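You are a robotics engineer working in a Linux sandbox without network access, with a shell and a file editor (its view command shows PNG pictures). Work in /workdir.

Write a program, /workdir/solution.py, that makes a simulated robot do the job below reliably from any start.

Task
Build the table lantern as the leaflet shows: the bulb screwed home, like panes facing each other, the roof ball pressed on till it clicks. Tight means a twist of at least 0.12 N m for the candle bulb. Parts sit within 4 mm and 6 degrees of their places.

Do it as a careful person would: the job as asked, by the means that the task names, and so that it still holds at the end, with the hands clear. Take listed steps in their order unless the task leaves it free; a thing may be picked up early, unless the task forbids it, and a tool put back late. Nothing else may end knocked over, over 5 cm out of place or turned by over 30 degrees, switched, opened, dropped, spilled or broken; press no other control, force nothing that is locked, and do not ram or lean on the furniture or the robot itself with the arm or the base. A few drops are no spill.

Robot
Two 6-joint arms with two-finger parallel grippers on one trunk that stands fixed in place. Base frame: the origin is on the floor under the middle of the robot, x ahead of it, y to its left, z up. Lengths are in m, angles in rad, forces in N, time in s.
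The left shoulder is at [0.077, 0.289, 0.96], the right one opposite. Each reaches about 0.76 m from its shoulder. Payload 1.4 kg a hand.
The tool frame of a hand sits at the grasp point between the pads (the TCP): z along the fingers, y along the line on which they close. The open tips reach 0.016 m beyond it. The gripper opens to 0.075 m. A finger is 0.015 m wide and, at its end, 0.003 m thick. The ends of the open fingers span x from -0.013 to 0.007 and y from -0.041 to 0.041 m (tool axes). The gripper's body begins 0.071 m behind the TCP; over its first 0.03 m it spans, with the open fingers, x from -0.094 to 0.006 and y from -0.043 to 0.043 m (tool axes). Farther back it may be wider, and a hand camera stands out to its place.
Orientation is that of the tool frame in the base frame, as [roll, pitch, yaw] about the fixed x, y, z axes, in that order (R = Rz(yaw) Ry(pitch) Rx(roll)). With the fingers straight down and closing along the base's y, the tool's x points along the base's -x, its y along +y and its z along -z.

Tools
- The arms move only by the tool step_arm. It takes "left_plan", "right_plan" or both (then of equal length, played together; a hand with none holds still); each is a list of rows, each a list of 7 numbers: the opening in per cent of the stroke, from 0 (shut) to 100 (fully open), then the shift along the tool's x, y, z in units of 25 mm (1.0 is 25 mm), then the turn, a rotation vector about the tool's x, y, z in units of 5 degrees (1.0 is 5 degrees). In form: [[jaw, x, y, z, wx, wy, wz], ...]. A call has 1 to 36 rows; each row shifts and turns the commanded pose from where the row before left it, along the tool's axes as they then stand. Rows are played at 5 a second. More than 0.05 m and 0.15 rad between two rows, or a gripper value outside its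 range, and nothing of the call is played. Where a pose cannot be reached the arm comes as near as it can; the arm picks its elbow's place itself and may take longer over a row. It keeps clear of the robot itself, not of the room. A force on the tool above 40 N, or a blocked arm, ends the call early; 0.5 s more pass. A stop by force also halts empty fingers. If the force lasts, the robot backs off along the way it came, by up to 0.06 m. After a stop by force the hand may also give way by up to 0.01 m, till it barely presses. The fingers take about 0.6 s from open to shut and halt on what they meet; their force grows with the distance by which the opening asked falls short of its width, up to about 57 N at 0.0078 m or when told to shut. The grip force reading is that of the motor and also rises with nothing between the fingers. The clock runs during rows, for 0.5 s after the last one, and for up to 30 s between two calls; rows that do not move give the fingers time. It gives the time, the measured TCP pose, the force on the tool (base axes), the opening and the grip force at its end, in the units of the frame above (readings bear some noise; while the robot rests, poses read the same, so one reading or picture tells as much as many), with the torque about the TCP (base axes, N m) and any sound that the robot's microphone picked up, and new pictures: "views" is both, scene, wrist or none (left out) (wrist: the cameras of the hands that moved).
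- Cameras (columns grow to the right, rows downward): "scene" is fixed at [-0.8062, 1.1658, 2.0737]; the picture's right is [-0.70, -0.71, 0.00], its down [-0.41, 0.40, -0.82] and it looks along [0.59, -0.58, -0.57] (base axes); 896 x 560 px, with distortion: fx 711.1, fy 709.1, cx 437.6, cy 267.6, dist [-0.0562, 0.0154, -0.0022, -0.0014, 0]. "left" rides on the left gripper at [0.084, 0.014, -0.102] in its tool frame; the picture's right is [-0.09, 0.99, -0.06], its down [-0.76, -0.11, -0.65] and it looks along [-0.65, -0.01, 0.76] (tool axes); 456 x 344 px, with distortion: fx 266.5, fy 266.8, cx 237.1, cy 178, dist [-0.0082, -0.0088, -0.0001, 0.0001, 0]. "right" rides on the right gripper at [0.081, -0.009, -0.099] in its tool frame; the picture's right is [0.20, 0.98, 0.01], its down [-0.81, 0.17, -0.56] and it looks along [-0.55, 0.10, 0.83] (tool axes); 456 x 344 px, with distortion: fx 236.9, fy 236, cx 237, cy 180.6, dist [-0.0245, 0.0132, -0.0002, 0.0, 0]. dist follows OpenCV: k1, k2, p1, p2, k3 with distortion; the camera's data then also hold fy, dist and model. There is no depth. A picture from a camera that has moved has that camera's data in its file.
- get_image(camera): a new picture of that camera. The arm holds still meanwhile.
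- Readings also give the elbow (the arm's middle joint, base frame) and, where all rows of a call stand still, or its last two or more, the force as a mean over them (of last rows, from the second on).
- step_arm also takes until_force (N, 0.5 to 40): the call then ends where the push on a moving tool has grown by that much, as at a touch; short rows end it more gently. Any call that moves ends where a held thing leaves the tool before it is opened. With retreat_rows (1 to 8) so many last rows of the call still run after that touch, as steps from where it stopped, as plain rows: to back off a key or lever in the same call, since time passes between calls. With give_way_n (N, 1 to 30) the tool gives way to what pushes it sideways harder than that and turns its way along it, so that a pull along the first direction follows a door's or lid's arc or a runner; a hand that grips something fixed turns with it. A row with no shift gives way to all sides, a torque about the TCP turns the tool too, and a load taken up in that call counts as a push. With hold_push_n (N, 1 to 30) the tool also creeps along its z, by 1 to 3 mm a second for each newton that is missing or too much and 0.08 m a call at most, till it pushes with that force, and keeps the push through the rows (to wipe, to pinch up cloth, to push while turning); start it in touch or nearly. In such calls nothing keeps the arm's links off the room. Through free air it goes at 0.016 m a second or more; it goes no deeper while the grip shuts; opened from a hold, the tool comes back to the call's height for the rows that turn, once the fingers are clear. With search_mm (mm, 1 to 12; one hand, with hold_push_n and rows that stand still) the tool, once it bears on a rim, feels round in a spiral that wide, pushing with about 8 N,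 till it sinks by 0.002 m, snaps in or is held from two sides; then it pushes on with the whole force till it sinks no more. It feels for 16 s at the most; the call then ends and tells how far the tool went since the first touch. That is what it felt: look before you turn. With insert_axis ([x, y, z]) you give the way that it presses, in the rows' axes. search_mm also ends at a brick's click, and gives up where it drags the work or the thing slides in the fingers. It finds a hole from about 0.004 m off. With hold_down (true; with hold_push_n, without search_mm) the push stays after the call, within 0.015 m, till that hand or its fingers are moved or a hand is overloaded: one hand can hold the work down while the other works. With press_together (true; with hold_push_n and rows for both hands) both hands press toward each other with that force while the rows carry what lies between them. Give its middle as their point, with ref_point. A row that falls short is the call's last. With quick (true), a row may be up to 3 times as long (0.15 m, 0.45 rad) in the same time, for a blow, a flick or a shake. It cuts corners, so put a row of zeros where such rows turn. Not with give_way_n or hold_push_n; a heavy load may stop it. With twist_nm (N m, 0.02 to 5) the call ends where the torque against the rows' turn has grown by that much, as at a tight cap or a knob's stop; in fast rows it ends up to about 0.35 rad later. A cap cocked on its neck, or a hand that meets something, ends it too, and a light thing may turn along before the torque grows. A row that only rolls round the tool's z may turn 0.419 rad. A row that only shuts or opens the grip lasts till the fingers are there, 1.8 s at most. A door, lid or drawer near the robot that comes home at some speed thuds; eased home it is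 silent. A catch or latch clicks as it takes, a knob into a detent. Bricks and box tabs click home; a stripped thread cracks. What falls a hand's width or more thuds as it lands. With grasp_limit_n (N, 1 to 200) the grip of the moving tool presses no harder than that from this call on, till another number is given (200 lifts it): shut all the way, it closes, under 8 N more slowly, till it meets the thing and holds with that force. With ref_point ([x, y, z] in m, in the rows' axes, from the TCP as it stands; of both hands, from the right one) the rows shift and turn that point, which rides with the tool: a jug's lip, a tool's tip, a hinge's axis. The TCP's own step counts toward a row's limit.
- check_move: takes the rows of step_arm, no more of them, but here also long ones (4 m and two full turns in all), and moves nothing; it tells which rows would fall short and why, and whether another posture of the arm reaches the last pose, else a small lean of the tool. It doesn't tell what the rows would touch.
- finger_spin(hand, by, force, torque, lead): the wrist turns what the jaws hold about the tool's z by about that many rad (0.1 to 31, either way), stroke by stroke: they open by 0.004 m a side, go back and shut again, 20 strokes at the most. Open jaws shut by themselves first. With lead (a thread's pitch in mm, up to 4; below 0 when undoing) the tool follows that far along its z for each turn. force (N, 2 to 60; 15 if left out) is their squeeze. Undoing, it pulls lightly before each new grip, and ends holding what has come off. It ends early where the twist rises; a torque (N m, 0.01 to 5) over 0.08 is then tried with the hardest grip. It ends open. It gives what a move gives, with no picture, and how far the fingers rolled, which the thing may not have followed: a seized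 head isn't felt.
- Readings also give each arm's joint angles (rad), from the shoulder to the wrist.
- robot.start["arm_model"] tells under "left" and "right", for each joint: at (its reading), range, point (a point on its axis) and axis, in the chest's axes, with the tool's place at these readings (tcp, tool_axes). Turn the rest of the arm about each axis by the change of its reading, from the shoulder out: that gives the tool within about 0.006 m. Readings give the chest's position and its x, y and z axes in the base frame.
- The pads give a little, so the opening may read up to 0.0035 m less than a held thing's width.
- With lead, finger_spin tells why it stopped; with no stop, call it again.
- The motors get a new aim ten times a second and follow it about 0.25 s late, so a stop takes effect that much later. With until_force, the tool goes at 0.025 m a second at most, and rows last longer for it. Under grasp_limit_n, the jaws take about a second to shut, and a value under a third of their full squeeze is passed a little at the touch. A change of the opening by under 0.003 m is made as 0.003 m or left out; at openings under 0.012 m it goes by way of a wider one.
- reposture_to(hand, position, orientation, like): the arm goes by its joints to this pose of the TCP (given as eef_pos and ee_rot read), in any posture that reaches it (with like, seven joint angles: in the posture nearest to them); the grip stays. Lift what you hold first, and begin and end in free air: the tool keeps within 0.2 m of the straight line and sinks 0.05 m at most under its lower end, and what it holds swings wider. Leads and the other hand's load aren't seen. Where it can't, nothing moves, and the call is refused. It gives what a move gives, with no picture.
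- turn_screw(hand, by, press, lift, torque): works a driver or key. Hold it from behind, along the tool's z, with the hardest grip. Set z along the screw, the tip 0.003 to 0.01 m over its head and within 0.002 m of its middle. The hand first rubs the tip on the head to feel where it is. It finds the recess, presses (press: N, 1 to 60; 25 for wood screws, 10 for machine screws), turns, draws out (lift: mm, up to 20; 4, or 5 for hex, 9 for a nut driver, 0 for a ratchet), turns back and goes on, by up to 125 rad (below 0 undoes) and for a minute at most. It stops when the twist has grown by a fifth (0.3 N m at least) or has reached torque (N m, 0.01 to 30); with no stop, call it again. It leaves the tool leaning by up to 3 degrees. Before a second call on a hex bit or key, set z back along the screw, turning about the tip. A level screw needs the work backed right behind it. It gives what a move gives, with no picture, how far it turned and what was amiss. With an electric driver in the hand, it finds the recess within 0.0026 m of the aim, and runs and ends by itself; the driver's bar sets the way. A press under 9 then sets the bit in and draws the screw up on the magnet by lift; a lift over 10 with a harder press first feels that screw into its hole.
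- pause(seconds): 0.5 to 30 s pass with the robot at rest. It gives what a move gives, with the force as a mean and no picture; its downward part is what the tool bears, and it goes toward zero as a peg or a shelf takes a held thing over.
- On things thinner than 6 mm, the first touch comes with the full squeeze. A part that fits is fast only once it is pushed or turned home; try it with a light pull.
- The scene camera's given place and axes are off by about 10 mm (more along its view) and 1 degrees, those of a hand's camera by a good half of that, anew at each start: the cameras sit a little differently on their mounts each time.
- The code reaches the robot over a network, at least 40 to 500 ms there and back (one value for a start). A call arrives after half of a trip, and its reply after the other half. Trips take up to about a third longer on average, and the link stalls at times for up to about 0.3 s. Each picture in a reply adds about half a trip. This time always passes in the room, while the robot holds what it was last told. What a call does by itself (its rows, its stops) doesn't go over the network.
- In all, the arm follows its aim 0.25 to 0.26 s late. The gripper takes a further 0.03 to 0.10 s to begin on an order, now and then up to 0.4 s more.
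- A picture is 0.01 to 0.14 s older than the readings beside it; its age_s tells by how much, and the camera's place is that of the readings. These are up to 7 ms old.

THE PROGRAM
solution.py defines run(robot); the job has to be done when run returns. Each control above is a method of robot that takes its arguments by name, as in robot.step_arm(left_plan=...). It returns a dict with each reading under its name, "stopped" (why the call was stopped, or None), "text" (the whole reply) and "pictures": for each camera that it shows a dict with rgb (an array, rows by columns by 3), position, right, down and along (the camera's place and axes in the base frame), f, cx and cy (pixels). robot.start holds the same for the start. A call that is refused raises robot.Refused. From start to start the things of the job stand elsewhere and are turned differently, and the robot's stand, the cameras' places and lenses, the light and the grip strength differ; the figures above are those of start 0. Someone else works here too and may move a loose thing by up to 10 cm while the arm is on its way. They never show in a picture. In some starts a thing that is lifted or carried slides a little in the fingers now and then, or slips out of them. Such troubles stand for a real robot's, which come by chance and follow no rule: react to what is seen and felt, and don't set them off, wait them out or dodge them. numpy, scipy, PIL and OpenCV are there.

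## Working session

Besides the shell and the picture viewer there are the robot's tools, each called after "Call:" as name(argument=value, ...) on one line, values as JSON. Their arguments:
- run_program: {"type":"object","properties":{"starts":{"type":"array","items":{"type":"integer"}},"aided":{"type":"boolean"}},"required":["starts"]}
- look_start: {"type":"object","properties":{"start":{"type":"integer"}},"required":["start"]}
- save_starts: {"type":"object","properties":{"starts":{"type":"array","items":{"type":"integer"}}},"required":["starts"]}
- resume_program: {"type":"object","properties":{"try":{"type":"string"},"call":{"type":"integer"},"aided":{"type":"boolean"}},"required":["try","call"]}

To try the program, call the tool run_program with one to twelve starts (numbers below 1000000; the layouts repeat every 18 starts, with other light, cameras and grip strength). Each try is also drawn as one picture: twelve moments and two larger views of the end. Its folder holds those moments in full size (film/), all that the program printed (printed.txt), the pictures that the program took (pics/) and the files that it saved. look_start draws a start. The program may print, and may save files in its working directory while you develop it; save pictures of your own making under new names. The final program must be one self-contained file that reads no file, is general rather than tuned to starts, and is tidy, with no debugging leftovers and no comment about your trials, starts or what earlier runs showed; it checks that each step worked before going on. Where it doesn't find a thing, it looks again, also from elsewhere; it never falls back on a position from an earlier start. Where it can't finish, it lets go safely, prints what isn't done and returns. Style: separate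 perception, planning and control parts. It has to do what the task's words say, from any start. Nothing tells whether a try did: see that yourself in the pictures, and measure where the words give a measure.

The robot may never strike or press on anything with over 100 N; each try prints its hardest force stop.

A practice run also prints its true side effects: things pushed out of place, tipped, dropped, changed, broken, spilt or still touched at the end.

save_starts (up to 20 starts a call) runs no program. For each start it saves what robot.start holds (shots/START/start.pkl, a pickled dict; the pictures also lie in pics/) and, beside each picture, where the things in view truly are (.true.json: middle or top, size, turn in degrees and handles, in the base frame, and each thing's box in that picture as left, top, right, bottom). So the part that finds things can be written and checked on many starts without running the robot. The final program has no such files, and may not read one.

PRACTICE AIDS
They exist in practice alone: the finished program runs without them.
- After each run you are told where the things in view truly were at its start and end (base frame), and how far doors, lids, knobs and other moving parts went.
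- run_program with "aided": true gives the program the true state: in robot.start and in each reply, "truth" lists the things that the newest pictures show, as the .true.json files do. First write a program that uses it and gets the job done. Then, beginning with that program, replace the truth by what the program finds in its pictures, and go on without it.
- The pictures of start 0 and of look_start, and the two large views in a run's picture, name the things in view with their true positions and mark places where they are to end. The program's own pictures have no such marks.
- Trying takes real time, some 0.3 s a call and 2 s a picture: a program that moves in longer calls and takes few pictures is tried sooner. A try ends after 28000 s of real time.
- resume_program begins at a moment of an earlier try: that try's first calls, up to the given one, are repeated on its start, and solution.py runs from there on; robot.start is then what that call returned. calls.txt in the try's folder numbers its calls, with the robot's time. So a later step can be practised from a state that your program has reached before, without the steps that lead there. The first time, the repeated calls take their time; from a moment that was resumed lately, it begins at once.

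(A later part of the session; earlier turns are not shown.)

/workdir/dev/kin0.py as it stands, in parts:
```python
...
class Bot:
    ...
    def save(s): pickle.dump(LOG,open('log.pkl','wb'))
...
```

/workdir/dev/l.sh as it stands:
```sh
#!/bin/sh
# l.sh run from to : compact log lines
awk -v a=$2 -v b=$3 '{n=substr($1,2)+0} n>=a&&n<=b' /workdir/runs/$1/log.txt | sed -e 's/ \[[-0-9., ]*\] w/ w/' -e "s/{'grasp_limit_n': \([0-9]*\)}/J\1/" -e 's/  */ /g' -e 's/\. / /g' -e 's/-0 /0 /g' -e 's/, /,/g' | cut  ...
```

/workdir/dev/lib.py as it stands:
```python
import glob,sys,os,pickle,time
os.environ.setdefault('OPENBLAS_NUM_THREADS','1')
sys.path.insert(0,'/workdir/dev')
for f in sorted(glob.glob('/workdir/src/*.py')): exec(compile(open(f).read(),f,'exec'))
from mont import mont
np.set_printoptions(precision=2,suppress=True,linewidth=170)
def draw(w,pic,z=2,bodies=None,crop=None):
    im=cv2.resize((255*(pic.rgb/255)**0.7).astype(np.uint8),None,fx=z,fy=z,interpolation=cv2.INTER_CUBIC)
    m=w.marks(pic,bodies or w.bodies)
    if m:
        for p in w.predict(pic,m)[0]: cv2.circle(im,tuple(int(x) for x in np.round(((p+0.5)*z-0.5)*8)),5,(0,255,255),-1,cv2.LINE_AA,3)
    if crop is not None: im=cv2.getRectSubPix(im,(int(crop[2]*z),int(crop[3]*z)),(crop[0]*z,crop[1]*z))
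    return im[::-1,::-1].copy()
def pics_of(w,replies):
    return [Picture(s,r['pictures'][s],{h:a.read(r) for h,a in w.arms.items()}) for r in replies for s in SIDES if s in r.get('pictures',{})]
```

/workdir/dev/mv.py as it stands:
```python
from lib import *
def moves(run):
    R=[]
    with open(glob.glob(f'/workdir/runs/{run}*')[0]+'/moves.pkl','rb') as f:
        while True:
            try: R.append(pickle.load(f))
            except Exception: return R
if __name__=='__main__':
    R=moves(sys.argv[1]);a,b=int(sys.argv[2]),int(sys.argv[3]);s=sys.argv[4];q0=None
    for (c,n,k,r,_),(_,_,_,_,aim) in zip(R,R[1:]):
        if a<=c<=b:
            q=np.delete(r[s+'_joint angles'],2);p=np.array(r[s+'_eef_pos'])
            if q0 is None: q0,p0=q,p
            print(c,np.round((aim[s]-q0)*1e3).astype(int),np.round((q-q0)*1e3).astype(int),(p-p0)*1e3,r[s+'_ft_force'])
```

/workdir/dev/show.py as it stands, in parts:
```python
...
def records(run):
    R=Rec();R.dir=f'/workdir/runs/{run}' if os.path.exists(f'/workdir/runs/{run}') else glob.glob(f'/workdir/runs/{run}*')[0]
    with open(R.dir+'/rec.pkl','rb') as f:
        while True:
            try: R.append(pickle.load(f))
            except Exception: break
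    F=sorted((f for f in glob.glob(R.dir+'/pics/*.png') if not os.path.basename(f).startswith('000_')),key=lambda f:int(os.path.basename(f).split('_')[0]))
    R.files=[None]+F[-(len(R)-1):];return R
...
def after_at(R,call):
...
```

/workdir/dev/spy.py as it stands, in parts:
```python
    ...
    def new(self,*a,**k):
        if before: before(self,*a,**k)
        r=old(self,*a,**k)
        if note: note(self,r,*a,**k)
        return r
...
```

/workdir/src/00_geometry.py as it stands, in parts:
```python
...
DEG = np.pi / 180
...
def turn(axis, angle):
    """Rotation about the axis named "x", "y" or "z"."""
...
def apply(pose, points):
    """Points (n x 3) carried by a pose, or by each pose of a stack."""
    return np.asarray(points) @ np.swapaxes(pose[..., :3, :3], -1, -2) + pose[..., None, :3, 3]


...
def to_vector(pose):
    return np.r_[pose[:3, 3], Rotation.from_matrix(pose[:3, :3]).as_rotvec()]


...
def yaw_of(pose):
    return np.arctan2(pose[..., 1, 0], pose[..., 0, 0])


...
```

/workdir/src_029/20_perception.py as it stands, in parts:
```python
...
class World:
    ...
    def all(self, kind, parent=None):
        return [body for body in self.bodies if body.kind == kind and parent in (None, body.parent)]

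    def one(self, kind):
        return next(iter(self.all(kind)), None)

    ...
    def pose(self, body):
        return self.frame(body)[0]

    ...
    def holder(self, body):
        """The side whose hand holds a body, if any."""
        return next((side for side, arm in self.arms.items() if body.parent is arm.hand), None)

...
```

```bash
cd /workdir && W=150 dev/l.sh 030_start50 510 553; cd dev; python pokes.py '030_start50' pane | cut -c1-220 | head -30
```

```text
[510]  r 5 t1428 [ 421.6 -213.3 864.9] [0.8,-0.6,-2.2] w2.0 60.3
[511] look r scen 0.85/617 pane 0.73/76 d[ 0.2 0.1 0.2 0.1 -0.1 -0.2]
[511] in hand [ 0 0.1 -1.4 0.1 0.1 0.1]
[511] PLACE pane on plinth [274 -31.3 771 -0.9 1 -90.6]
[512]  r 24 t1434 [ 426.1 -140.9 1005.3] [-0.8,-0.2,-3.3] w2.0 60.3
[513]  r 24 t1440 [269.9 -32 998.4] [0.8,0.5,1.7] w2.0 60.2
[514] look r scen 0.89/383 pane 0.85/84 d[-0.8 -0.1 -0.1 0 0.4 0 ]
[514] in hand [-0.1 0.1 -1.2 0.1 -0.3 0.2]
[515]  l 21 t1446 [ 313.7 241.4 1029.6] [2.3,1.3,1.1] w3.9 0.0
[516]  l 21 t1452 [ 210.5 119.6 1011.9] [1.1,-1.0,2.6] w3.9 0.0
[517] look l scen 0.76/285 pane 0.78/77 d[-0.2 0 0.2 0 0.1 0 ]
[518]  r 12 t1456 [267.4 -35.7 984.9] [3.8,2.0,1.6] w2.0 60.7
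[519] look r scen 0.85/403 pane 0.89/85 d[-0.2 0 0 0 0.1 0 ]
[520] look l scen 0.78/267 pane 0.77/76 d[-0.1 0 0 0 0 0 ]
[520] POKE
[521]  r 15 t1461 [268.6 -32.3 980.9] [4.7,3.2,5.5] w2.0 60.0
[522]  r 12 t1464 [269.6 -36.1 986.7] [3.5,1.8,1.2] w2.0 59.7
[523] look r scen 0.84/400 pane 0.86/85 d[-0.2 0 0 0 0.1 0 ]
[524] look l scen 0.78/272 pane 0.90/76 d[-0.2 0 -0.1 0 0 0 ]
[524] POKE
[525]  r 15 t1470 [268.6 -34.6 981 ] [3.4,4.1,4.7] w2.0 60.4
[526]  r 12 t1473 [268.8 -35.9 987.5] [3.6,2.1,0.7] w2.0 60.2
[527] look r scen 0.85/401 pane 0.86/86 d[-0.1 0 0 0 0.1 0 ]
[528] look l scen 0.79/272 pane 0.87/76 d[ 0.2 0 -0.1 0 -0.1 0 ]
[528] POKE
[529]  r 15 t1478 [267.9 -35.7 981 ] [3.3,3.1,5.2] w2.0 59.8
[530]  r 12 t1482 [269 -35.1 987.5] [3.5,1.7,1.4] w2.0 60.0
[531] look r scen 0.85/392 pane 0.88/86 d[-0.1 0 0 0 0 0 ]
[532] look l scen 0.80/272 pane 0.89/76 d[ 0.2 0 0 0 -0.1 0 ]
[532] POKE
[533]  r 15 t1487 [269.5 -34.8 981 ] [3.9,2.8,4.1] w2.0 60.5
[534]  r 12 t1490 [267.7 -35.1 988 ] [3.5,3.1,2.1] w2.0 60.1
[535] look r scen 0.86/400 pane 0.86/84 d[-0.1 0 0 0 0.1 0 ]
[536] look l scen 0.78/271 pane 0.82/76 d[ 0.1 0 0 0 -0.1 0 ]
[536] POKE
[537]  r 15 t1496 [266.9 -35.5 981 ] [2.7,1.9,3.3] w2.0 59.7
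[538]  r 12 t1499 [269.6 -36.4 988.3] [3.3,2.5,1.1] w2.0 60.2
[539] look r scen 0.86/399 pane 0.86/85 d[-0.2 0 0 0 0.1 0 ]
[540] look l scen 0.79/272 pane 0.86/76 d[0 0 0 0 0 0.]
[540] POKE
[541]  r 15 t1504 [269.3 -35.5 980.8] [2.7,3.3,3.9] w2.0 60.2
[542]  r 12 t1507 [269.3 -34.6 988.2] [3.2,3.7,2.4] w2.0 59.4
[543] look r scen 0.87/400 pane 0.88/86 d[-0.1 0 0 0 0 0 ]
[544] look l scen 0.80/272 pane 0.87/76 d[ 0.1 0 0 0 0 0 ]
[544] POKE
[545]  r 15 t1512 [267.8 -33.2 980.9] [2.2,1.6,3.9] w2.0 59.8
[546]  r 12 t1516 [269 -37.1 988.1] [3.0,2.7,0.5] w2.0 60.4
[547] look r scen 0.85/403 pane 0.84/85 d[-0.1 0 0 0 0.1 0 ]
[548] look l scen 0.80/272 pane 0.85/76 d[ 0.2 0 0 0 -0.1 0 ]
[548] POKE
[549]  r 15 t1521 [267.9 -36.1 981 ] [4.1,2.1,4.1] w2.0 59.7
[550]  r 12 t1524 [270.1 -35.3 987.6] [0.0,-1.2,-2.0] w2.0 60.1
[551] look r scen 0.85/399 pane 0.88/85 d[-0.1 0 0 0 0 0 ]
[552] look l scen 0.79/271 pane 0.86/76 d[ 0 0 0 0 0 0.]
[552] POKE
[553]  r 15 t1529 [270.3 -33.9 980.8] [3.3,2.5,3.7] w2.0 60.9
[553] SETBACK the pane does not go in
start50 (-0.1 -0.6 2) (2.9 0.2 -3) (4.5 1.1 -9)* (-3.0 0.8 -5)* (-2.4 0.2 -6)* (-2.4 0.3 -7)* (3.0 1.5 1) (0.6 1.4 1) (-0.4 3.0 0) (0.3 1.5 0) (0.1 4.1 0) (-0.6 1.8 -0) (2.1 3.3 0) (-0.6 2.7 0) (1.3 0.8 0) (2.8 3.1 0) (0
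```

```bash
cd /workdir/dev && cat pokes.py; cat zoom.py; python zoom.py 030_start50 pane 420 3 523 524 531 532 551 552
```

```text
"""python pokes.py pattern kind: where each poke ended, relative to the seat's mouth"""
from show import *
from mv import moves
import re
kind=sys.argv[2]
for d in sorted(glob.glob('/workdir/runs/'+sys.argv[1])):
    if not os.path.exists(d+'/log.txt'): continue
    n=os.path.basename(d);R=records(n);M={m[0]:m for m in moves(n)};cur=None;out=[];A={}
    with open(d+'/aft.pkl','rb') as f:
        while True:
            try: c,x=pickle.load(f);A[c]=x
            except Exception: break
    for l in open(d+'/log.txt'):
        t=l.split()
        if len(t)<2: continue
        if t[1]=='PLACE': cur=t[2] if t[4]==ASSEMBLY.get(t[2],[0])[0] else None;out+=['\n  ']*(cur==kind=='ball')
        if t[1]=='threaded' and cur==kind: out[-1]+='*'
        if t[1]=='POKE' and cur==kind:
            c=int(t[0][1:-1]);x=A[max(k for k in A if k<=c)];x['cov']=np.eye(len(R[-1][2]['cov']));w=load_world(R[0][1],x)
            w.take_readings({s:a.read(M[c+1][3]) for s,a in w.arms.items()});b=next(b for b in w.all(kind) if w.holder(b))
            par,poses,depth=ASSEMBLY[kind];S=w.pose_on(w.one(par),poses);S=S[norm((S-w.pose(b))[:,:3,3],axis=1).argmin()];e=invert(S)@w.pose(b)
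            out.append('(%.1f %.1f %.0f)'%(*e[:2,3]*1e3,e[2,3]*1e3-depth*w.scale*1e3))
    if out: print(n[4:],*out)
"""python zoom.py run kind width cols calls...: crops around a body"""
from show import *
R=records(sys.argv[1]);ims=[];W=float(sys.argv[3])
for c in sys.argv[5:]:
    w,p,r=(at if c[-1]=='b' else after_at)(R,int(c.rstrip('rb')))
    b=next((b for b in w.all(sys.argv[2]) if w.holder(b)),w.one(sys.argv[2]));b.lost=False
    px=p.project(apply(invert(w.view_of(p))@w.pose(b),[np.concatenate(b.shape.corners).mean(0)*w.scale]))[0]
    im=draw(w,p,400/W,bodies=[w.table] if c[-1]=='r' else w.placed(),crop=[*px,W,W]);cv2.putText(im,c+' '+p.side,(5,20),0,0.6,(255,255,0),2);ims.append(im)
mont(ims,'/workdir/dev/a.png',int(sys.argv[4]),1,rot=False)
```

View /workdir/dev/a.png

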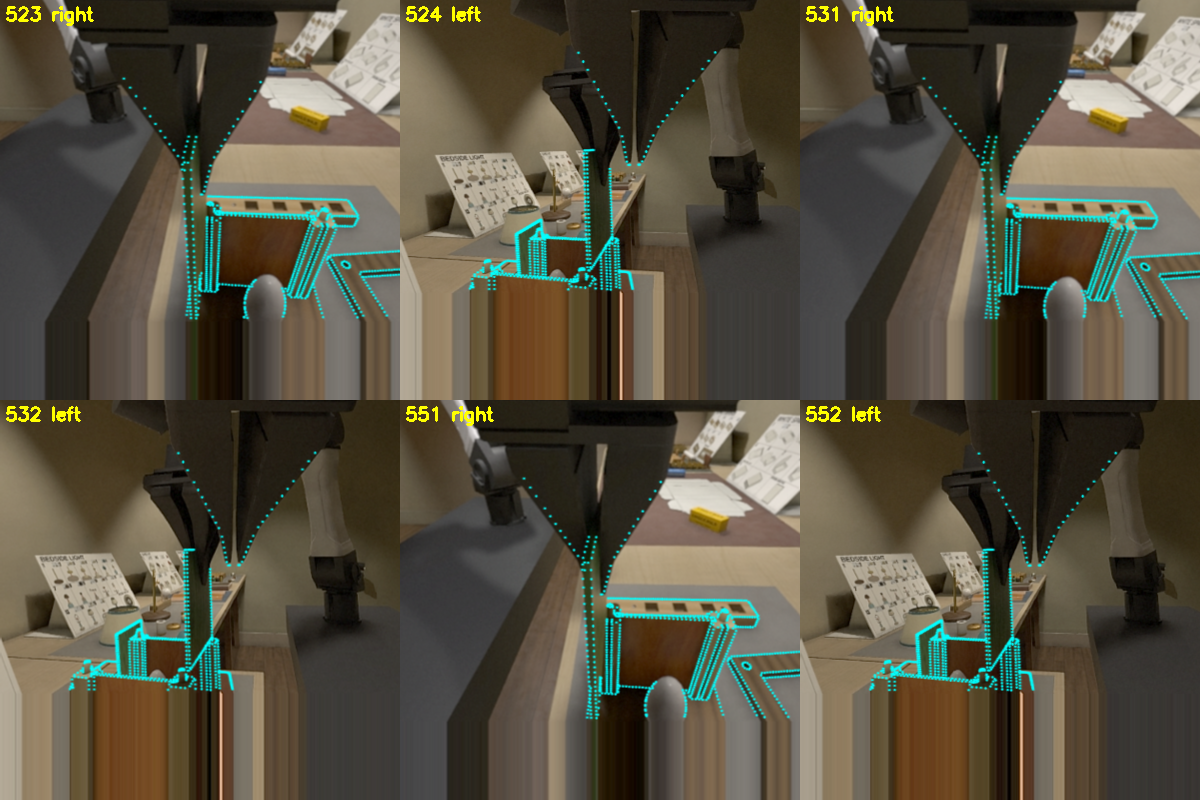

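```bash
cd /workdir/dev && cat show.py | head -60; cat > rel.py <<'E'
"""python rel.py run kind calls..: held part relative to the plinth, estimate and truth"""
from show import *
R=records(sys.argv[1]);kind=sys.argv[2]
for c in sys.argv[3:]:
    w,p,r=after_at(R,int(c))
    b=next((b for b in w.all(kind) if w.holder(b)),w.one(kind));P=w.pose(w.one('plinth'))
    def mid(b):
        k=np.concatenate(b.shape.corners);return apply(w.pose(b),[(k.min(0)+k.max(0))/2*w.scale])[0]
    T=r['truth'];T=T if isinstance(T,list) else T.get('things',T)
    def tm(t): return np.array(t.get('middle',t.get('top')))
    def near(b): return min([t for t in T if b.kind in t['name']],key=lambda t:norm(tm(t)-mid(b)))
    try:
        refs=[q for q in w.all('post') if q.seated and norm(tm(near(q))-mid(q))<0.03] or [w.one('plinth')]
        off=np.mean([mid(q)-tm(near(q)) for q in refs],0)
        print(c,p.side,'est-true rel',np.round((mid(b)-tm(near(b))-off)*1e3,1),'est lean',np.round(to_vector(w.pose(b)@turn('z',-yaw_of(w.pose(b))))[3:]/DEG,1),'yaw %.1f'%(yaw_of(w.pose(b))/DEG),{k:v for k,v in near(b).items() if k in('turn','turn_deg','tilt','tilt_deg','yaw')},'plinth yaw %.1f'%(yaw_of(P)/DEG))
    except ValueError: print(c,'-')
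E
python rel.py 030_start50 pane 517 523 524 531 532 551 552 595 596 671 672 713 714 1094 1095 1138 1139 1214 1215
```

```text
"""python dev/show.py run cols scale call[r|b][:cx,cy,w]...  (world after the picture; b = before; r = raw)"""
from lib import *
from PIL import Image
exec(open('/workdir/dev/hooks.py').read())
class Rec(list): pass
def records(run):
    R=Rec();R.dir=f'/workdir/runs/{run}' if os.path.exists(f'/workdir/runs/{run}') else glob.glob(f'/workdir/runs/{run}*')[0]
    with open(R.dir+'/rec.pkl','rb') as f:
        while True:
            try: R.append(pickle.load(f))
            except Exception: break
    F=sorted((f for f in glob.glob(R.dir+'/pics/*.png') if not os.path.basename(f).startswith('000_')),key=lambda f:int(os.path.basename(f).split('_')[0]))
    R.files=[None]+F[-(len(R)-1):];return R
def at(R,call):
    i=[r[0] for r in R].index(call,1);w=load_world(R[0][1],R[i][2]);s=[s for s in SIDES if s in R[i][1]['pictures']][0]
    assert s in R.files[i]
    return w,Picture(s,dict(R[i][1]['pictures'][s],rgb=np.array(Image.open(R.files[i]).convert('RGB'))),w.readings),R[i][1]
def after_at(R,call):
    w,p,r=at(R,call)
    if os.path.exists(R.dir+'/aft.pkl'):
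        with open(R.dir+'/aft.pkl','rb') as f:
            while True:
                try: c,d=pickle.load(f)
                except Exception: break
                if c==call: d['cov']=np.zeros_like(w.covariance);return load_world(R[0][1],d),p,r
    return w,p,r
if __name__=='__main__':
    R=records(sys.argv[1]);ims=[]
    for a in sys.argv[4:]:
        c,*rest=a.split(':');raw=c[-1]=='r';w,p,r=(at if c[-1]=='b' else after_at)(R,int(c.rstrip('rb')))
        crop=[float(x) for x in rest[0].split(',')] if rest else None
        if crop: crop=[456-crop[0],344-crop[1],crop[2],crop[2]*344/456]
        im=draw(w,p,912/crop[2] if crop else 2,bodies=[w.table] if raw else w.placed(),crop=crop)
        cv2.putText(im,c+' '+p.side,(5,25),0,0.9,(255,255,0),2);ims.append(im)
    mont(ims,'/workdir/dev/a.png',int(sys.argv[2]),float(sys.argv[3]),rot=False)Traceback (most recent call last):
  File "/workdir/dev/rel.py", line 13, in <module>
    refs=[q for q in w.all('post') if q.seated and norm(tm(near(q))-mid(q))<0.03] or [w.one('plinth')]
                                                           ~~~~^^^
  File "/workdir/dev/rel.py", line 11, in near
    def near(b): return min([t for t in T if b.kind in t['name']],key=lambda t:norm(tm(t)-mid(b)))
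                        ~~~^^^^^^^^^^^^^^^^^^^^^^^^^^^^^^^^^^^^^^^^^^^^^^^^^^^^^^^^^^^^^^^^^^^^^^^
  File "/workdir/dev/rel.py", line 11, in <lambda>
    def near(b): return min([t for t in T if b.kind in t['name']],key=lambda t:norm(tm(t)-mid(b)))
                                                                                    ~~~~~^~~~~~~
TypeError: unsupported operand type(s) for -: 'NoneType' and 'float'
```

```bash
cd /workdir/dev && python - <<'E'
from show import *
R=records('030_start50');w,p,r=after_at(R,523)
for t in r['truth'][:3]: print(t)
E
grep -n "TRUTH" -B6 spy.py | head -30
```

```text
{'name': 'lantern plinth', 'centre': [0.328, -0.027, 0.773], 'size': [0.145, 0.145, 0.059], 'yaw': 90.0, 'tilt': 0, 'foot_top_z': [0.743, 0.802]}
{'name': 'grooved post', 'centre': [0.38, -0.078, 0.828], 'size': [0.02, 0.02, 0.143], 'yaw': -90.0, 'tilt': 0, 'foot_top_z': [0.757, 0.9]}
{'name': 'grooved post', 'centre': [0.379, 0.025, 0.828], 'size': [0.02, 0.02, 0.143], 'yaw': 0.0, 'tilt': 0, 'foot_top_z': [0.757, 0.9]}
8-        return r
9-    setattr(cls,name,new)
10-def truth_of(robot,w,b):
11-    T=[t for t in robot.truth or [] if t['name']==NAMES.get(b.kind) and 'centre' in t]
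12-    c=apply(w.pose(b),[(np.concatenate(b.shape.corners).max(0)+np.concatenate(b.shape.corners).min(0))/2*w.scale])[0]
13-    if not T: return ''
14:    t=min(T,key=lambda t:norm(t['centre']-c));return 'TRUTH %s est-true %s yaw %s tilt %s'%(t['centre'],np.round((c-t['centre'])*1e3),t.get('yaw'),t.get('tilt'))
```

```bash
cd /workdir/dev && sed -i "s/t.get('middle',t.get('top'))/t.get('centre',(9,9,9))/" rel.py && python rel.py 030_start50 pane 517 523 524 532 552 596 672 714 1095 1139 1215; python show.py 030_start50 2 0.7 524r:228,270,200 672r 1095 1215
```

```text
517 left est-true rel [3.7 1.1 1.5] est lean [1.3 0.8 0. ] yaw -91.0 {'yaw': 90.0, 'tilt': 1} plinth yaw -90.6
523 right est-true rel [2.6 0.8 1.3] est lean [-0.2  1.3 -0. ] yaw -90.6 {'yaw': 91.0, 'tilt': 1} plinth yaw -90.9
524 left est-true rel [2.6 1.1 1.1] est lean [-0.2  1.3 -0. ] yaw -90.7 {'yaw': 91.0, 'tilt': 1} plinth yaw -90.8
532 left est-true rel [3.1 1.3 0.8] est lean [0.1 1.1 0. ] yaw -90.9 {'yaw': 90.0, 'tilt': 0} plinth yaw -90.9
552 left est-true rel [2.8 1.2 0.9] est lean [0.1 1.7 0. ] yaw -90.8 {'yaw': 90.0, 'tilt': 0} plinth yaw -90.8
596 left est-true rel [3.2 1.3 1.3] est lean [0.3 1.  0. ] yaw -90.7 {'yaw': 90.0, 'tilt': 0} plinth yaw -90.8
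672 left est-true rel [2.4 1.4 0.5] est lean [-0.1  1.3 -0. ] yaw -90.1 {'yaw': 91.0, 'tilt': 0} plinth yaw -90.6
714 left est-true rel [2.4 1.1 0.8] est lean [0.1 1.3 0. ] yaw -90.9 {'yaw': 90.0, 'tilt': 0} plinth yaw -90.5
1095 left est-true rel [ 3.1 -0.5 -0.6] est lean [0.  1.5 0. ] yaw -90.2 {'yaw': -89.0, 'tilt': 0} plinth yaw -90.4
1139 left est-true rel [ 2.7 -0.  -0.4] est lean [-0.2  1.5 -0. ] yaw -90.2 {'yaw': -89.0, 'tilt': 0} plinth yaw -90.4
1215 left est-true rel [ 2.6 -0.6 -0.3] est lean [0.  1.4 0. ] yaw -90.4 {'yaw': -89.0, 'tilt': 0} plinth yaw -90.4
```

View /workdir/dev/a.png

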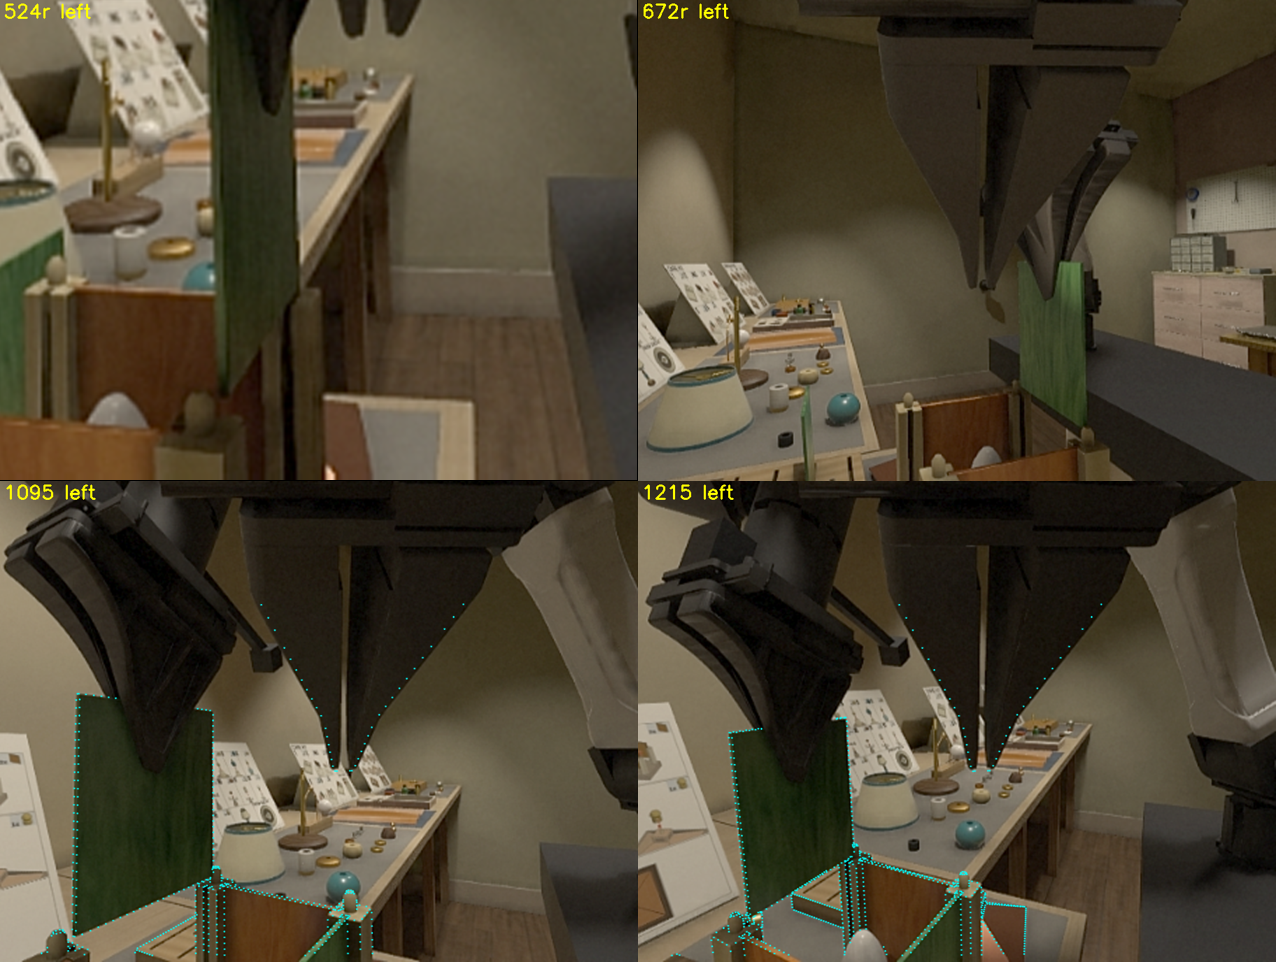

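```bash
cd /workdir && W=130 dev/l.sh 030_start50 421 441; W=130 dev/l.sh 030_start40 370 382;  grep -n "all the way" runs/030_start36/log.txt; cd dev; python pokes.py '030_start*' pane | cut -c1-150
```

```text
[421] look r scen 0.84/511 pane 0.86/79 d[ 0.5 0.2 0.7 0.2 -0.6 -0.4]
[421] in hand [-1.4 0.1 -0.3 0.3 0.5 0.3]
[421] PLACE pane on plinth [ 335 23.6 770.5 -2 0.1 -179.7]
[422]  r 31 t1208 [ 438 -88.1 1033.5] [9.7,4.1,4.7] w2.0 60.0
[423]  r 30 t1214 [329.9 31.3 999.5] [3.2,4.2,1.5] w2.0 59.3
[424] look r scen 0.84/457 pane 0.96/83 d[-1.2 -0.3 0.2 -0.1 0.4 0.1]
[424] in hand [-1.9 0.2 -0.3 0.2 0.1 0.2]
[425]  l 19 t1220 [287.6 244.1 996.2] [2.6,1.6,2.1] w3.4 0.1
[426]  l 18 t1225 [223.3 140 993.2] [1.6,0.8,0.7] w3.4 0.1
[427] look l scen 0.85/270 pane 0.94/105 d[ 0.5 0 0.5 0 0.3 0.1]
[428]  r 12 t1229 [332.3 31.6 990.7] [3.4,4.0,2.7] w2.0 60.3
[429] look r scen 0.86/483 pane 0.94/78 d[-0.1 0 0 0 0 0 ]
[430] look l scen 0.86/259 pane 0.94/105 d[-0.1 0 0 0 0 0 ]
[430] POKE
[431]  r 15 t1234 [331.1 33.4 976.8] [4.0,2.9,1.2] w2.0 59.4
[431] threaded [ 0.5 -0.6 -5.1 -0.2 1.1 -0.7] 
[432]  r 5 t1236 [332.6 33.2 962.9] [0.4,0.5,1.8] w2.0 59.9
[433]  r 13 t1240 [333.1 34.9 887 ] [0.2,0.7,2.5] w2.0 60.0
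[434]  r 7 t1242 [332.9 34.9 881.7] [-1.9,0.3,7.8] w2.0 60.1
[435]  r 7 t1244 [333 35.2 879.4] [-3.7,-2.0,9.3] w2.0 59.8
[436] look r scen 0.60/538 pane 0.78/16 d[ 0.2 0.1 0 0.1 0.1 -0.2]
[437]  r 6 t1247 [333.3 35 878.5] [-3.4,-1.1,13.1] w2.0 60.1
[438]  r 7 t1250 [333.5 35.2 877.3] [-4.0,-2.6,17.6] w2.0 59.9
[439] look r scen 0.59/540 pane 0.79/15 d[ 0.4 0 -0.1 0 -0.4 -0.1]
[440] look l scen 0.55/179 pane 0.83/23 d[ 0.2 -0.1 0.3 -0.1 0.1 0 ]
[440] SETBACK the pane does not go all the way down
[441]  r 18 t1256 [ 336.9 26.5 1001.8] [-2.4,-2.3,-3.4] w2.0 60.2
[441] PLACE pane on plinth [ 335.1 23.7 770.2 -2 0.1 -179.7]
[370]  r 12 t945 [ 369.3 13.6 1007.7] [7.2,5.1,2.6] w2.1 51.2
[371] look r scen 0.92/323 pane 0.92/79 d[-0.1 0 0 0 0 0 ]
[372] look l scen 0.88/565 pane 0.77/101 d[ 0 0 0 0 0 0.]
[372] POKE
[373]  r 15 t949 [366.1 14.4 994.9] [4.0,2.8,1.5] w2.1 50.5
[373] threaded [-1.2 0.1 -5.3 0.9 0 -0.8] 
[374]  r 5 t950 [369.8 14.9 979.1] [-0.6,-0.2,1.2] w2.1 51.3
[375]  r 13 t954 [370.4 15.7 899.6] [0.0,0.8,1.8] w2.1 51.3
[376]  r 7 t956 [371.3 14.9 895.2] [1.2,0.1,8.3] w2.1 51.3
[377]  r 8 t958 [370.1 16.1 893.4] [2.3,-0.9,14.1] w2.4 50.9
[378] look r scen 0.69/526 pane 0.76/19 d[0 0 0.1 0 -0.1 0.1]
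[379]  r 6 t960 [369.7 15.3 892.4] [-1.8,-4.2,13.5] w2.4 50.8
[380]  r 7 t962 [369.4 15.4 891.1] [-0.8,-4.2,20.1] w2.4 51.0
[381] look r scen 0.68/539 pane 0.88/17 d[-0.4 0 0 0 0.1 0.2]
[382] look l scen 0.66/474 pane 0.74/27 d[-1.2 0.4 0.7 0.2 0 -0.2]
[382] SETBACK the pane does not go all the way down
start36 (0.2 -0.8 2) (2.3 -0.0 -6)* (-2.0 0.8 -6)* (-1.0 1.5 -7)* (-3.4 -1.1 0) (0.6 -1.8 -5)* (1.4 1.3 -5)*
start38 (2.3 1.0 -5)* (0.3 -1.5 -6)* (-1.1 -0.0 -6)* (0.3 0.4 -5)*
start40 (0.5 0.8 -5)* (-1.4 -1.3 -5)* (-4.3 0.1 -0) (1.3 -2.0 -8)* (3.5 -1.5 2) (0.1 -1.2 1) (2.0 -1.6 -0) (-3.3 -0.9 -5)* (-1.0 0.3 -7)* (1.8 -0.1 -5
start41 (-1.3 -2.7 -5)* (-2.8 1.6 -1) (1.3 0.1 1) (0.1 0.2 1) (0.8 -2.7 1) (1.6 -1.5 2) (1.0 -0.2 1) (-2.8 -1.3 1) (3.0 -3.2 1) (0.2 -1.5 -6)* (1.5 0.
start42 (0.5 0.4 0) (2.3 0.8 -1) (-0.7 1.0 5) (-0.1 1.6 0) (0.3 2.4 0) (-1.8 1.1 -5)* (0.5 -1.4 -7)* (1.5 -0.1 -6)* (0.1 0.7 0) (-1.0 0.4 -7)*
start44 (-4.1 4.5 2) (2.0 -0.6 -6)* (1.4 -2.0 1) (0.7 2.2 1) (-2.8 -0.0 -6)* (-1.6 -0.1 -7)* (1.9 -1.4 0) (-0.4 -0.3 -6)*
start45 (1.7 0.5 -4)* (-2.8 -1.2 -4)* (-0.5 -1.8 -0) (2.9 1.7 2) (0.4 1.1 2) (1.8 1.0 2) (-1.3 3.1 1) (-1.5 0.8 -3) (2.0 2.8 0) (-0.6 1.8 -0) (-0.8 1.
start46 (-1.8 0.5 -8)* (3.2 -0.6 -6)* (-1.2 0.2 -0) (2.4 0.3 -6)* (-0.8 0.6 -7)*
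start48 (-1.6 -0.2 -6)* (0.4 0.1 -5)* (-2.1 1.0 -7)* (0.0 0.4 -5)*
start50 (-0.1 -0.6 2) (2.9 0.2 -3) (4.5 1.1 -9)* (-3.0 0.8 -5)* (-2.4 0.2 -6)* (-2.4 0.3 -7)* (3.0 1.5 1) (0.6 1.4 1) (-0.4 3.0 0) (0.3 1.5 0) (0.1 4.
start51 (0.5 0.5 -6)* (-0.5 -0.2 -7)* (-0.2 -1.0 -6)* (0.3 1.1 -5)*
start53 (-0.9 1.2 -7)* (0.0 -0.4 -7)* (3.1 -0.5 -9)*
```

```bash
cd /workdir/dev && grep "REACH pane\|SETBACK\|SITS pane" ../runs/030_start36/log.txt ../runs/030_start40/log.txt| cut -c9-190 | sed 's/  */ /g'; python show.py 030_start50 2 0.7 439 440; cp a.png b.png;  python show.py 030_start40 2 0.7 381 382; python -c "
from PIL import Image
a=Image.open('a.png');b=Image.open('b.png');c=Image.new('RGB',(a.width,a.height*2));c.paste(b,(0,0));c.paste(a,(0,a.height));c.save('a.png')"
```

```text
030_start36/log.txt:[326] REACH pane right cost 0.7 [ 0. 0. 98.1 -176.5 0. 35.1] tilt 23 w 2.9
030_start36/log.txt:[360] SITS pane True [ 0.9 -0.7 0.3 -0.7 0.3 -0. ] TRUTH [0.322, -0.032, 0.825] est-true [-1. 8. -2.] yaw -174.0 tilt 0
030_start36/log.txt:[360] REACH pane right cost 1.0 [ 0. 0. 98.1 -173.9 0. 46.6] tilt 30 w 2.9
030_start36/log.txt:[398] SITS pane False [ 1.6 -3.4 12. -0.6 0.4 1.4] TRUTH [0.31, 0.069, 0.836] est-true [-3. 8. -2.] yaw -173.0 tilt 0
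030_start36/log.txt:[398] SETBACK the pane does not sit where it should
030_start36/log.txt:[398] REACH pane left cost 0.5 [ 0. 0. 86.6 -176.5 0. 35.1] tilt 22 w 2.9
030_start36/log.txt:[430] SITS pane True [ 0.6 1.1 0.5 1.1 0.2 -0.3] TRUTH [0.314, 0.068, 0.825] est-true [-5. 6. -2.] yaw -174.0 tilt 0
030_start36/log.txt:[430] REACH pane right cost 1.5 [ 0. 0. 98.1 -173.9 0. 46.6] tilt 30 w 2.9
030_start36/log.txt:[469] SITS pane True [-1.9 -1.1 1.5 -0.7 0.1 -0. ] TRUTH [0.367, 0.023, 0.825] est-true [-2. 10. -2.] yaw -85.0 tilt 1
030_start36/log.txt:[469] REACH pane right cost 0.9 [ 0. 0. 86.6 -176.5 0. 35.1] tilt 23 w 2.9
030_start36/log.txt:[504] SITS pane True [-1. -0. -0.1 0. 0.1 0.4] TRUTH [0.268, 0.013, 0.825] est-true [-2. 7. -3.] yaw -84.0 tilt 0
030_start40/log.txt:[315] REACH pane right cost 0.7 [ 0. 0. 93.6 -176.5 0. 35.1] tilt 23 w 3.1
030_start40/log.txt:[349] SITS pane True [-1.5 -0.7 0.3 -1.3 0. 0.6] TRUTH [0.263, -0.001, 0.831] est-true [-1. 3. -1.] yaw 97.0 tilt 0
030_start40/log.txt:[349] REACH pane right cost 1.6 [ 0. 0. 106. -173.9 0. 46.6] tilt 30 w 3.1
030_start40/log.txt:[382] SETBACK the pane does not go all the way down
030_start40/log.txt:[408] SITS pane False [ 1.5 -3.6 8.6 2. 2. 0.5] TRUTH [0.37, 0.011, 0.831] est-true [-7. -2. 6.] yaw -84.0 tilt 0
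030_start40/log.txt:[408] SETBACK the pane does not sit where it should
030_start40/log.txt:[408] REACH pane left cost 0.6 [ 0. 0. 93.6 0. 150. 0. ] tilt 28 w 3.1
030_start40/log.txt:[455] SITS pane True [ 2.1 0.9 0. 0.2 -0.1 -0.1] TRUTH [0.371, 0.01, 0.831] est-true [-2. 1. -3.] yaw -84.0 tilt 0
030_start40/log.txt:[455] REACH pane right cost 0.5 [ 0. 0. 93.6 -173.9 0. 46.6] tilt 30 w 3.1
030_start40/log.txt:[488] SITS pane True [-0.2 -0.2 -0.4 -1.1 0.4 0. ] TRUTH [0.309, 0.059, 0.831] est-true [-0. 0. -3.] yaw 6.0 tilt 0
030_start40/log.txt:[488] REACH pane right cost 1.0 [-10.3 0. 93.6 0. 165. 0. ] tilt 15 w 3.1
030_start40/log.txt:[523] SITS pane True [-1. 0.5 -0.3 1.4 -0. 0.5] TRUTH [0.322, -0.048, 0.831] est-true [-2. 0. -3.] yaw 7.0 tilt 0
030_start40/log.txt:[598] SETBACK neither arm can bring the ball to its place
030_start40/log.txt:[606] SETBACK neither arm can bring the ball to its place
030_start40/log.txt:[614] SETBACK neither arm can bring the ball to its place
030_start40/log.txt:[622] SETBACK neither arm can bring the ball to its place
030_start40/log.txt:[630] SETBACK neither arm can bring the ball to its place
030_start40/log.txt:[638] SETBACK neither arm can bring the ball to its place
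030_start40/log.txt:[646] SETBACK neither arm can bring the ball to its place
030_start40/log.txt:[654] SETBACK neither arm can bring the ball to its place
030_start40/log.txt:[662] SETBACK neither arm can bring the ball to its place
030_start40/log.txt:[670] SETBACK neither arm can bring the ball to its place
```

View /workdir/dev/a.png

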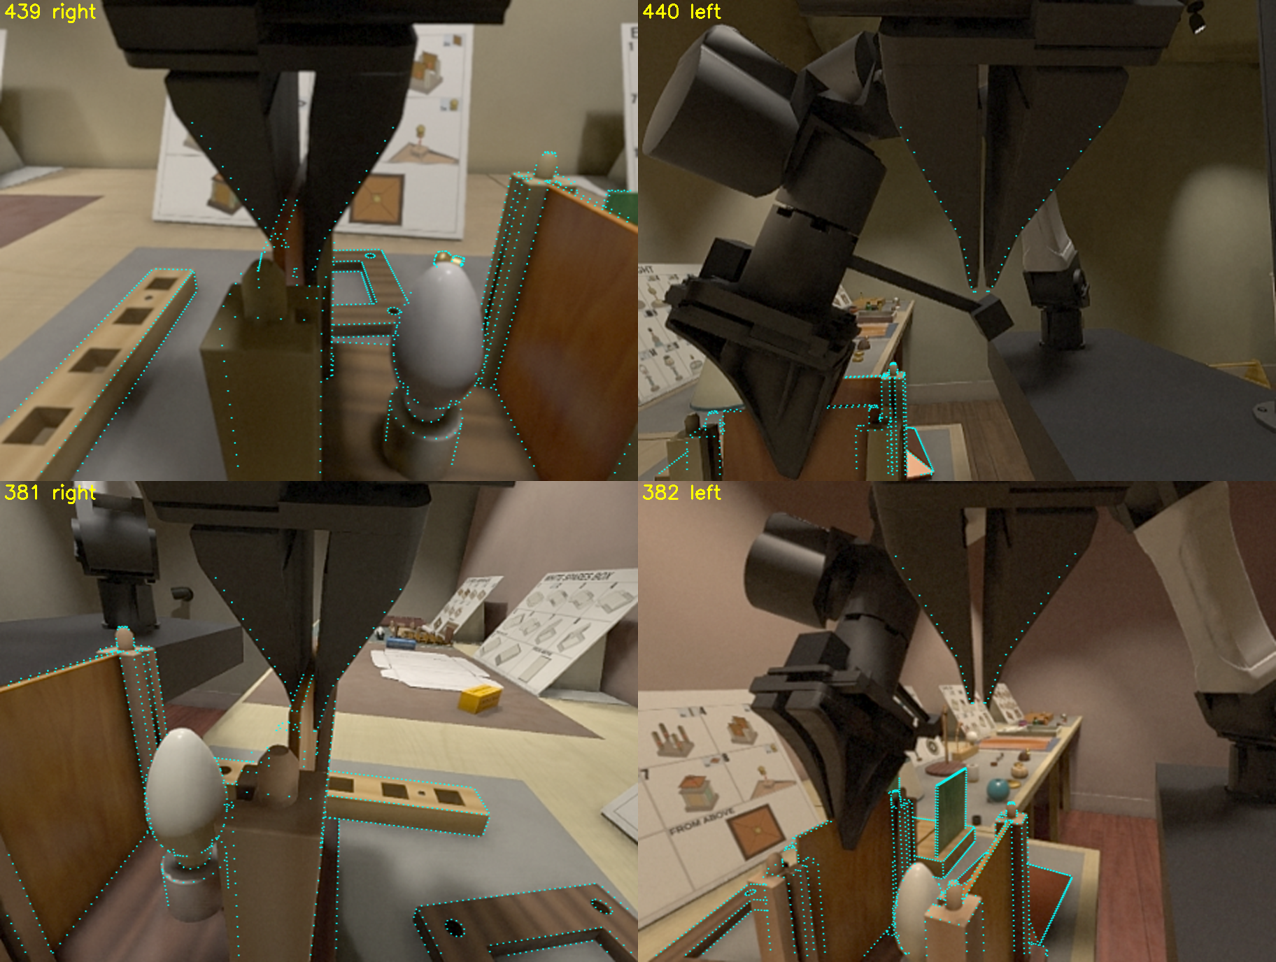

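```bash
cd /workdir/dev && cat > tr.py <<'E'
"""python tr.py run names calls..: truth"""
from show import *
from mv import moves
R=records(sys.argv[1]);names=sys.argv[2].split(',')
for c in sys.argv[3:]:
    r=[x for x in R[1:] if x[0]==int(c)][0][1]
    print(c,' | '.join('%s %s y%d t%s'%(t['name'].split()[-1][:4],' '.join('%d'%round(v*1e3) for v in t['centre']),t.get('yaw',0),t.get('tilt')) for t in r['truth'] if any(n in t['name'] for n in names) and 'centre' in t))
E
python tr.py 030_start50 plinth,pane,grooved 430 436 439 440 460 461; echo; python tr.py 030_start40 plinth,pane,grooved 372 378 381 382; python - <<'E'
from mv import moves
for n,a,b in (('030_start50',431,439),('030_start40',373,381)):
    for m in moves(n):
        if a<=m[0]<=b: print(m[0],m[3]['left_ft_force'],m[3]['right_ft_force'],m[3]['right_wrist_torque'],m[3]['right_elbow'])
E
```

```text
430 plin 339 -23 773 y91 t0 | post 391 -72 828 y-89 t0 | post 388 29 828 y1 t0 | post 286 27 828 y91 t0 | post 289 -75 828 y-178 t0 | pane 334 27 955 y2 t0 | pane 339 -73 832 y-178 t0 | pane 470 -202 805 y-88 t3 | pane 424 -204 805 y92 t3
436 plin 339 -23 773 y91 t0 | post 391 -72 828 y-89 t0 | post 393 30 829 y1 t4 | post 282 27 829 y91 t4 | post 289 -75 828 y-178 t0 | pane 334 29 846 y2 t1 | pane 339 -73 832 y-178 t0 | pane 470 -202 805 y-88 t3
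439 plin 339 -23 773 y91 t0 | post 391 -72 828 y-89 t0 | post 393 30 829 y1 t5 | post 282 27 829 y91 t4 | post 289 -75 828 y-178 t0 | pane 335 29 845 y2 t1 | pane 339 -73 832 y-178 t0 | pane 470 -202 805 y-88 t3
440 plin 339 -23 773 y91 t0 | post 391 -72 828 y-89 t0 | post 394 30 829 y1 t5 | post 282 27 829 y91 t4 | post 289 -75 828 y-178 t0 | pane 335 29 844 y3 t1 | pane 339 -73 832 y-178 t0 | pane 470 -202 805 y-88 t3
460 plin 328 -27 773 y90 t0 | post 380 -78 828 y-90 t0 | post 387 26 836 y0 t7 | post 274 24 829 y90 t3 | post 278 -78 828 y-180 t0 | pane 323 25 838 y1 t3 | pane 329 -78 832 y-180 t0 | pane 470 -202 805 y-88 t3 | pane 424 -204 805 y92 t3
461 plin 328 -27 773 y90 t0 | post 380 -78 828 y-90 t0 | post 387 26 836 y0 t7 | post 274 24 829 y90 t3 | post 278 -78 828 y-180 t0 | pane 323 25 838 y1 t3 | pane 329 -78 832 y-180 t0 | pane 470 -202 805 y-88 t3 | pane 424 -204 805 y92 t3

372 plin 316 6 769 y-83 t0 | post 376 -41 827 y-83 t0 | post 363 65 827 y7 t0 | post 257 53 827 y96 t0 | post 269 -54 827 y-173 t0 | pane 263 -1 831 y97 t0 | pane 370 13 959 y-83 t0 | pane 431 -222 803 y95 t3 | pane 561 -209 803 y-85 t3
378 plin 316 6 769 y-83 t0 | post 376 -46 828 y-84 t4 | post 364 69 828 y7 t4 | post 257 53 827 y96 t0 | post 269 -54 827 y-173 t0 | pane 263 -1 831 y97 t0 | pane 371 14 847 y-83 t1 | pane 431 -222 803 y95 t3 | pane 561 -209 803 y-85 t3
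381 plin 316 6 769 y-83 t0 | post 376 -47 828 y-84 t5 | post 364 70 828 y7 t4 | post 257 53 827 y96 t0 | post 269 -54 827 y-173 t0 | pane 263 -1 831 y97 t0 | pane 371 13 846 y-83 t1 | pane 431 -222 803 y95 t3 | pane 561 -209 803 y-85 t3
382 plin 316 6 769 y-83 t0 | post 376 -47 828 y-84 t5 | post 364 70 828 y7 t4 | post 257 53 827 y96 t0 | post 269 -54 827 y-173 t0 | pane 263 -1 831 y97 t0 | pane 371 13 846 y-83 t1 | pane 431 -222 803 y95 t3 | pane 561 -209 803 y-85 t3
431 [1.6, 0.8, 1.3] [4.0, 2.9, 1.2] [-0.03, 0.05, 0.03] [0.1407, -0.1929, 1.198]
432 [1.8, 1.0, 1.3] [0.4, 0.5, 1.8] [-0.05, 0.01, -0.03] [0.1409, -0.1942, 1.1981]
433 [2.0, 0.3, 2.1] [0.2, 0.7, 2.5] [-0.06, -0.01, -0.05] [0.1479, -0.1852, 1.1917]
434 [2.0, 1.6, 1.2] [-1.9, 0.3, 7.8] [-0.18, 0.18, -0.07] [0.1489, -0.184, 1.192]
435 [1.7, 0.1, 0.9] [-3.7, -2.0, 9.3] [-0.25, 0.22, -0.03] [0.1489, -0.184, 1.192]
437 [2.1, 0.2, 1.2] [-3.4, -1.1, 13.1] [-0.36, 0.36, -0.08] [0.1489, -0.184, 1.192]
438 [1.3, 0.6, 0.7] [-4.0, -2.6, 17.6] [-0.41, 0.43, -0.03] [0.1499, -0.184, 1.192]
373 [1.3, -1.0, 1.4] [4.0, 2.8, 1.5] [0.08, 0.1, -0.03] [0.1641, -0.211, 1.1969]
374 [0.9, -0.9, 2.2] [-0.6, -0.2, 1.2] [-0.09, 0.03, -0.04] [0.167, -0.2091, 1.195]
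375 [1.6, -1.5, 2.3] [0.0, 0.8, 1.8] [-0.11, -0.04, -0.01] [0.1708, -0.2051, 1.192]
376 [1.3, -1.1, 2.0] [1.2, 0.1, 8.3] [-0.28, 0.14, 0.03] [0.1729, -0.2048, 1.1911]
377 [1.3, -1.9, 0.8] [2.3, -0.9, 14.1] [-0.37, 0.23, 0.09] [0.172, -0.205, 1.1911]
379 [2.1, -1.2, 1.7] [-1.8, -4.2, 13.5] [-0.26, 0.17, 0.09] [0.171, -0.206, 1.193]
380 [0.9, -1.4, 0.9] [-0.8, -4.2, 20.1] [-0.39, 0.31, 0.18] [0.171, -0.2059, 1.192]
```

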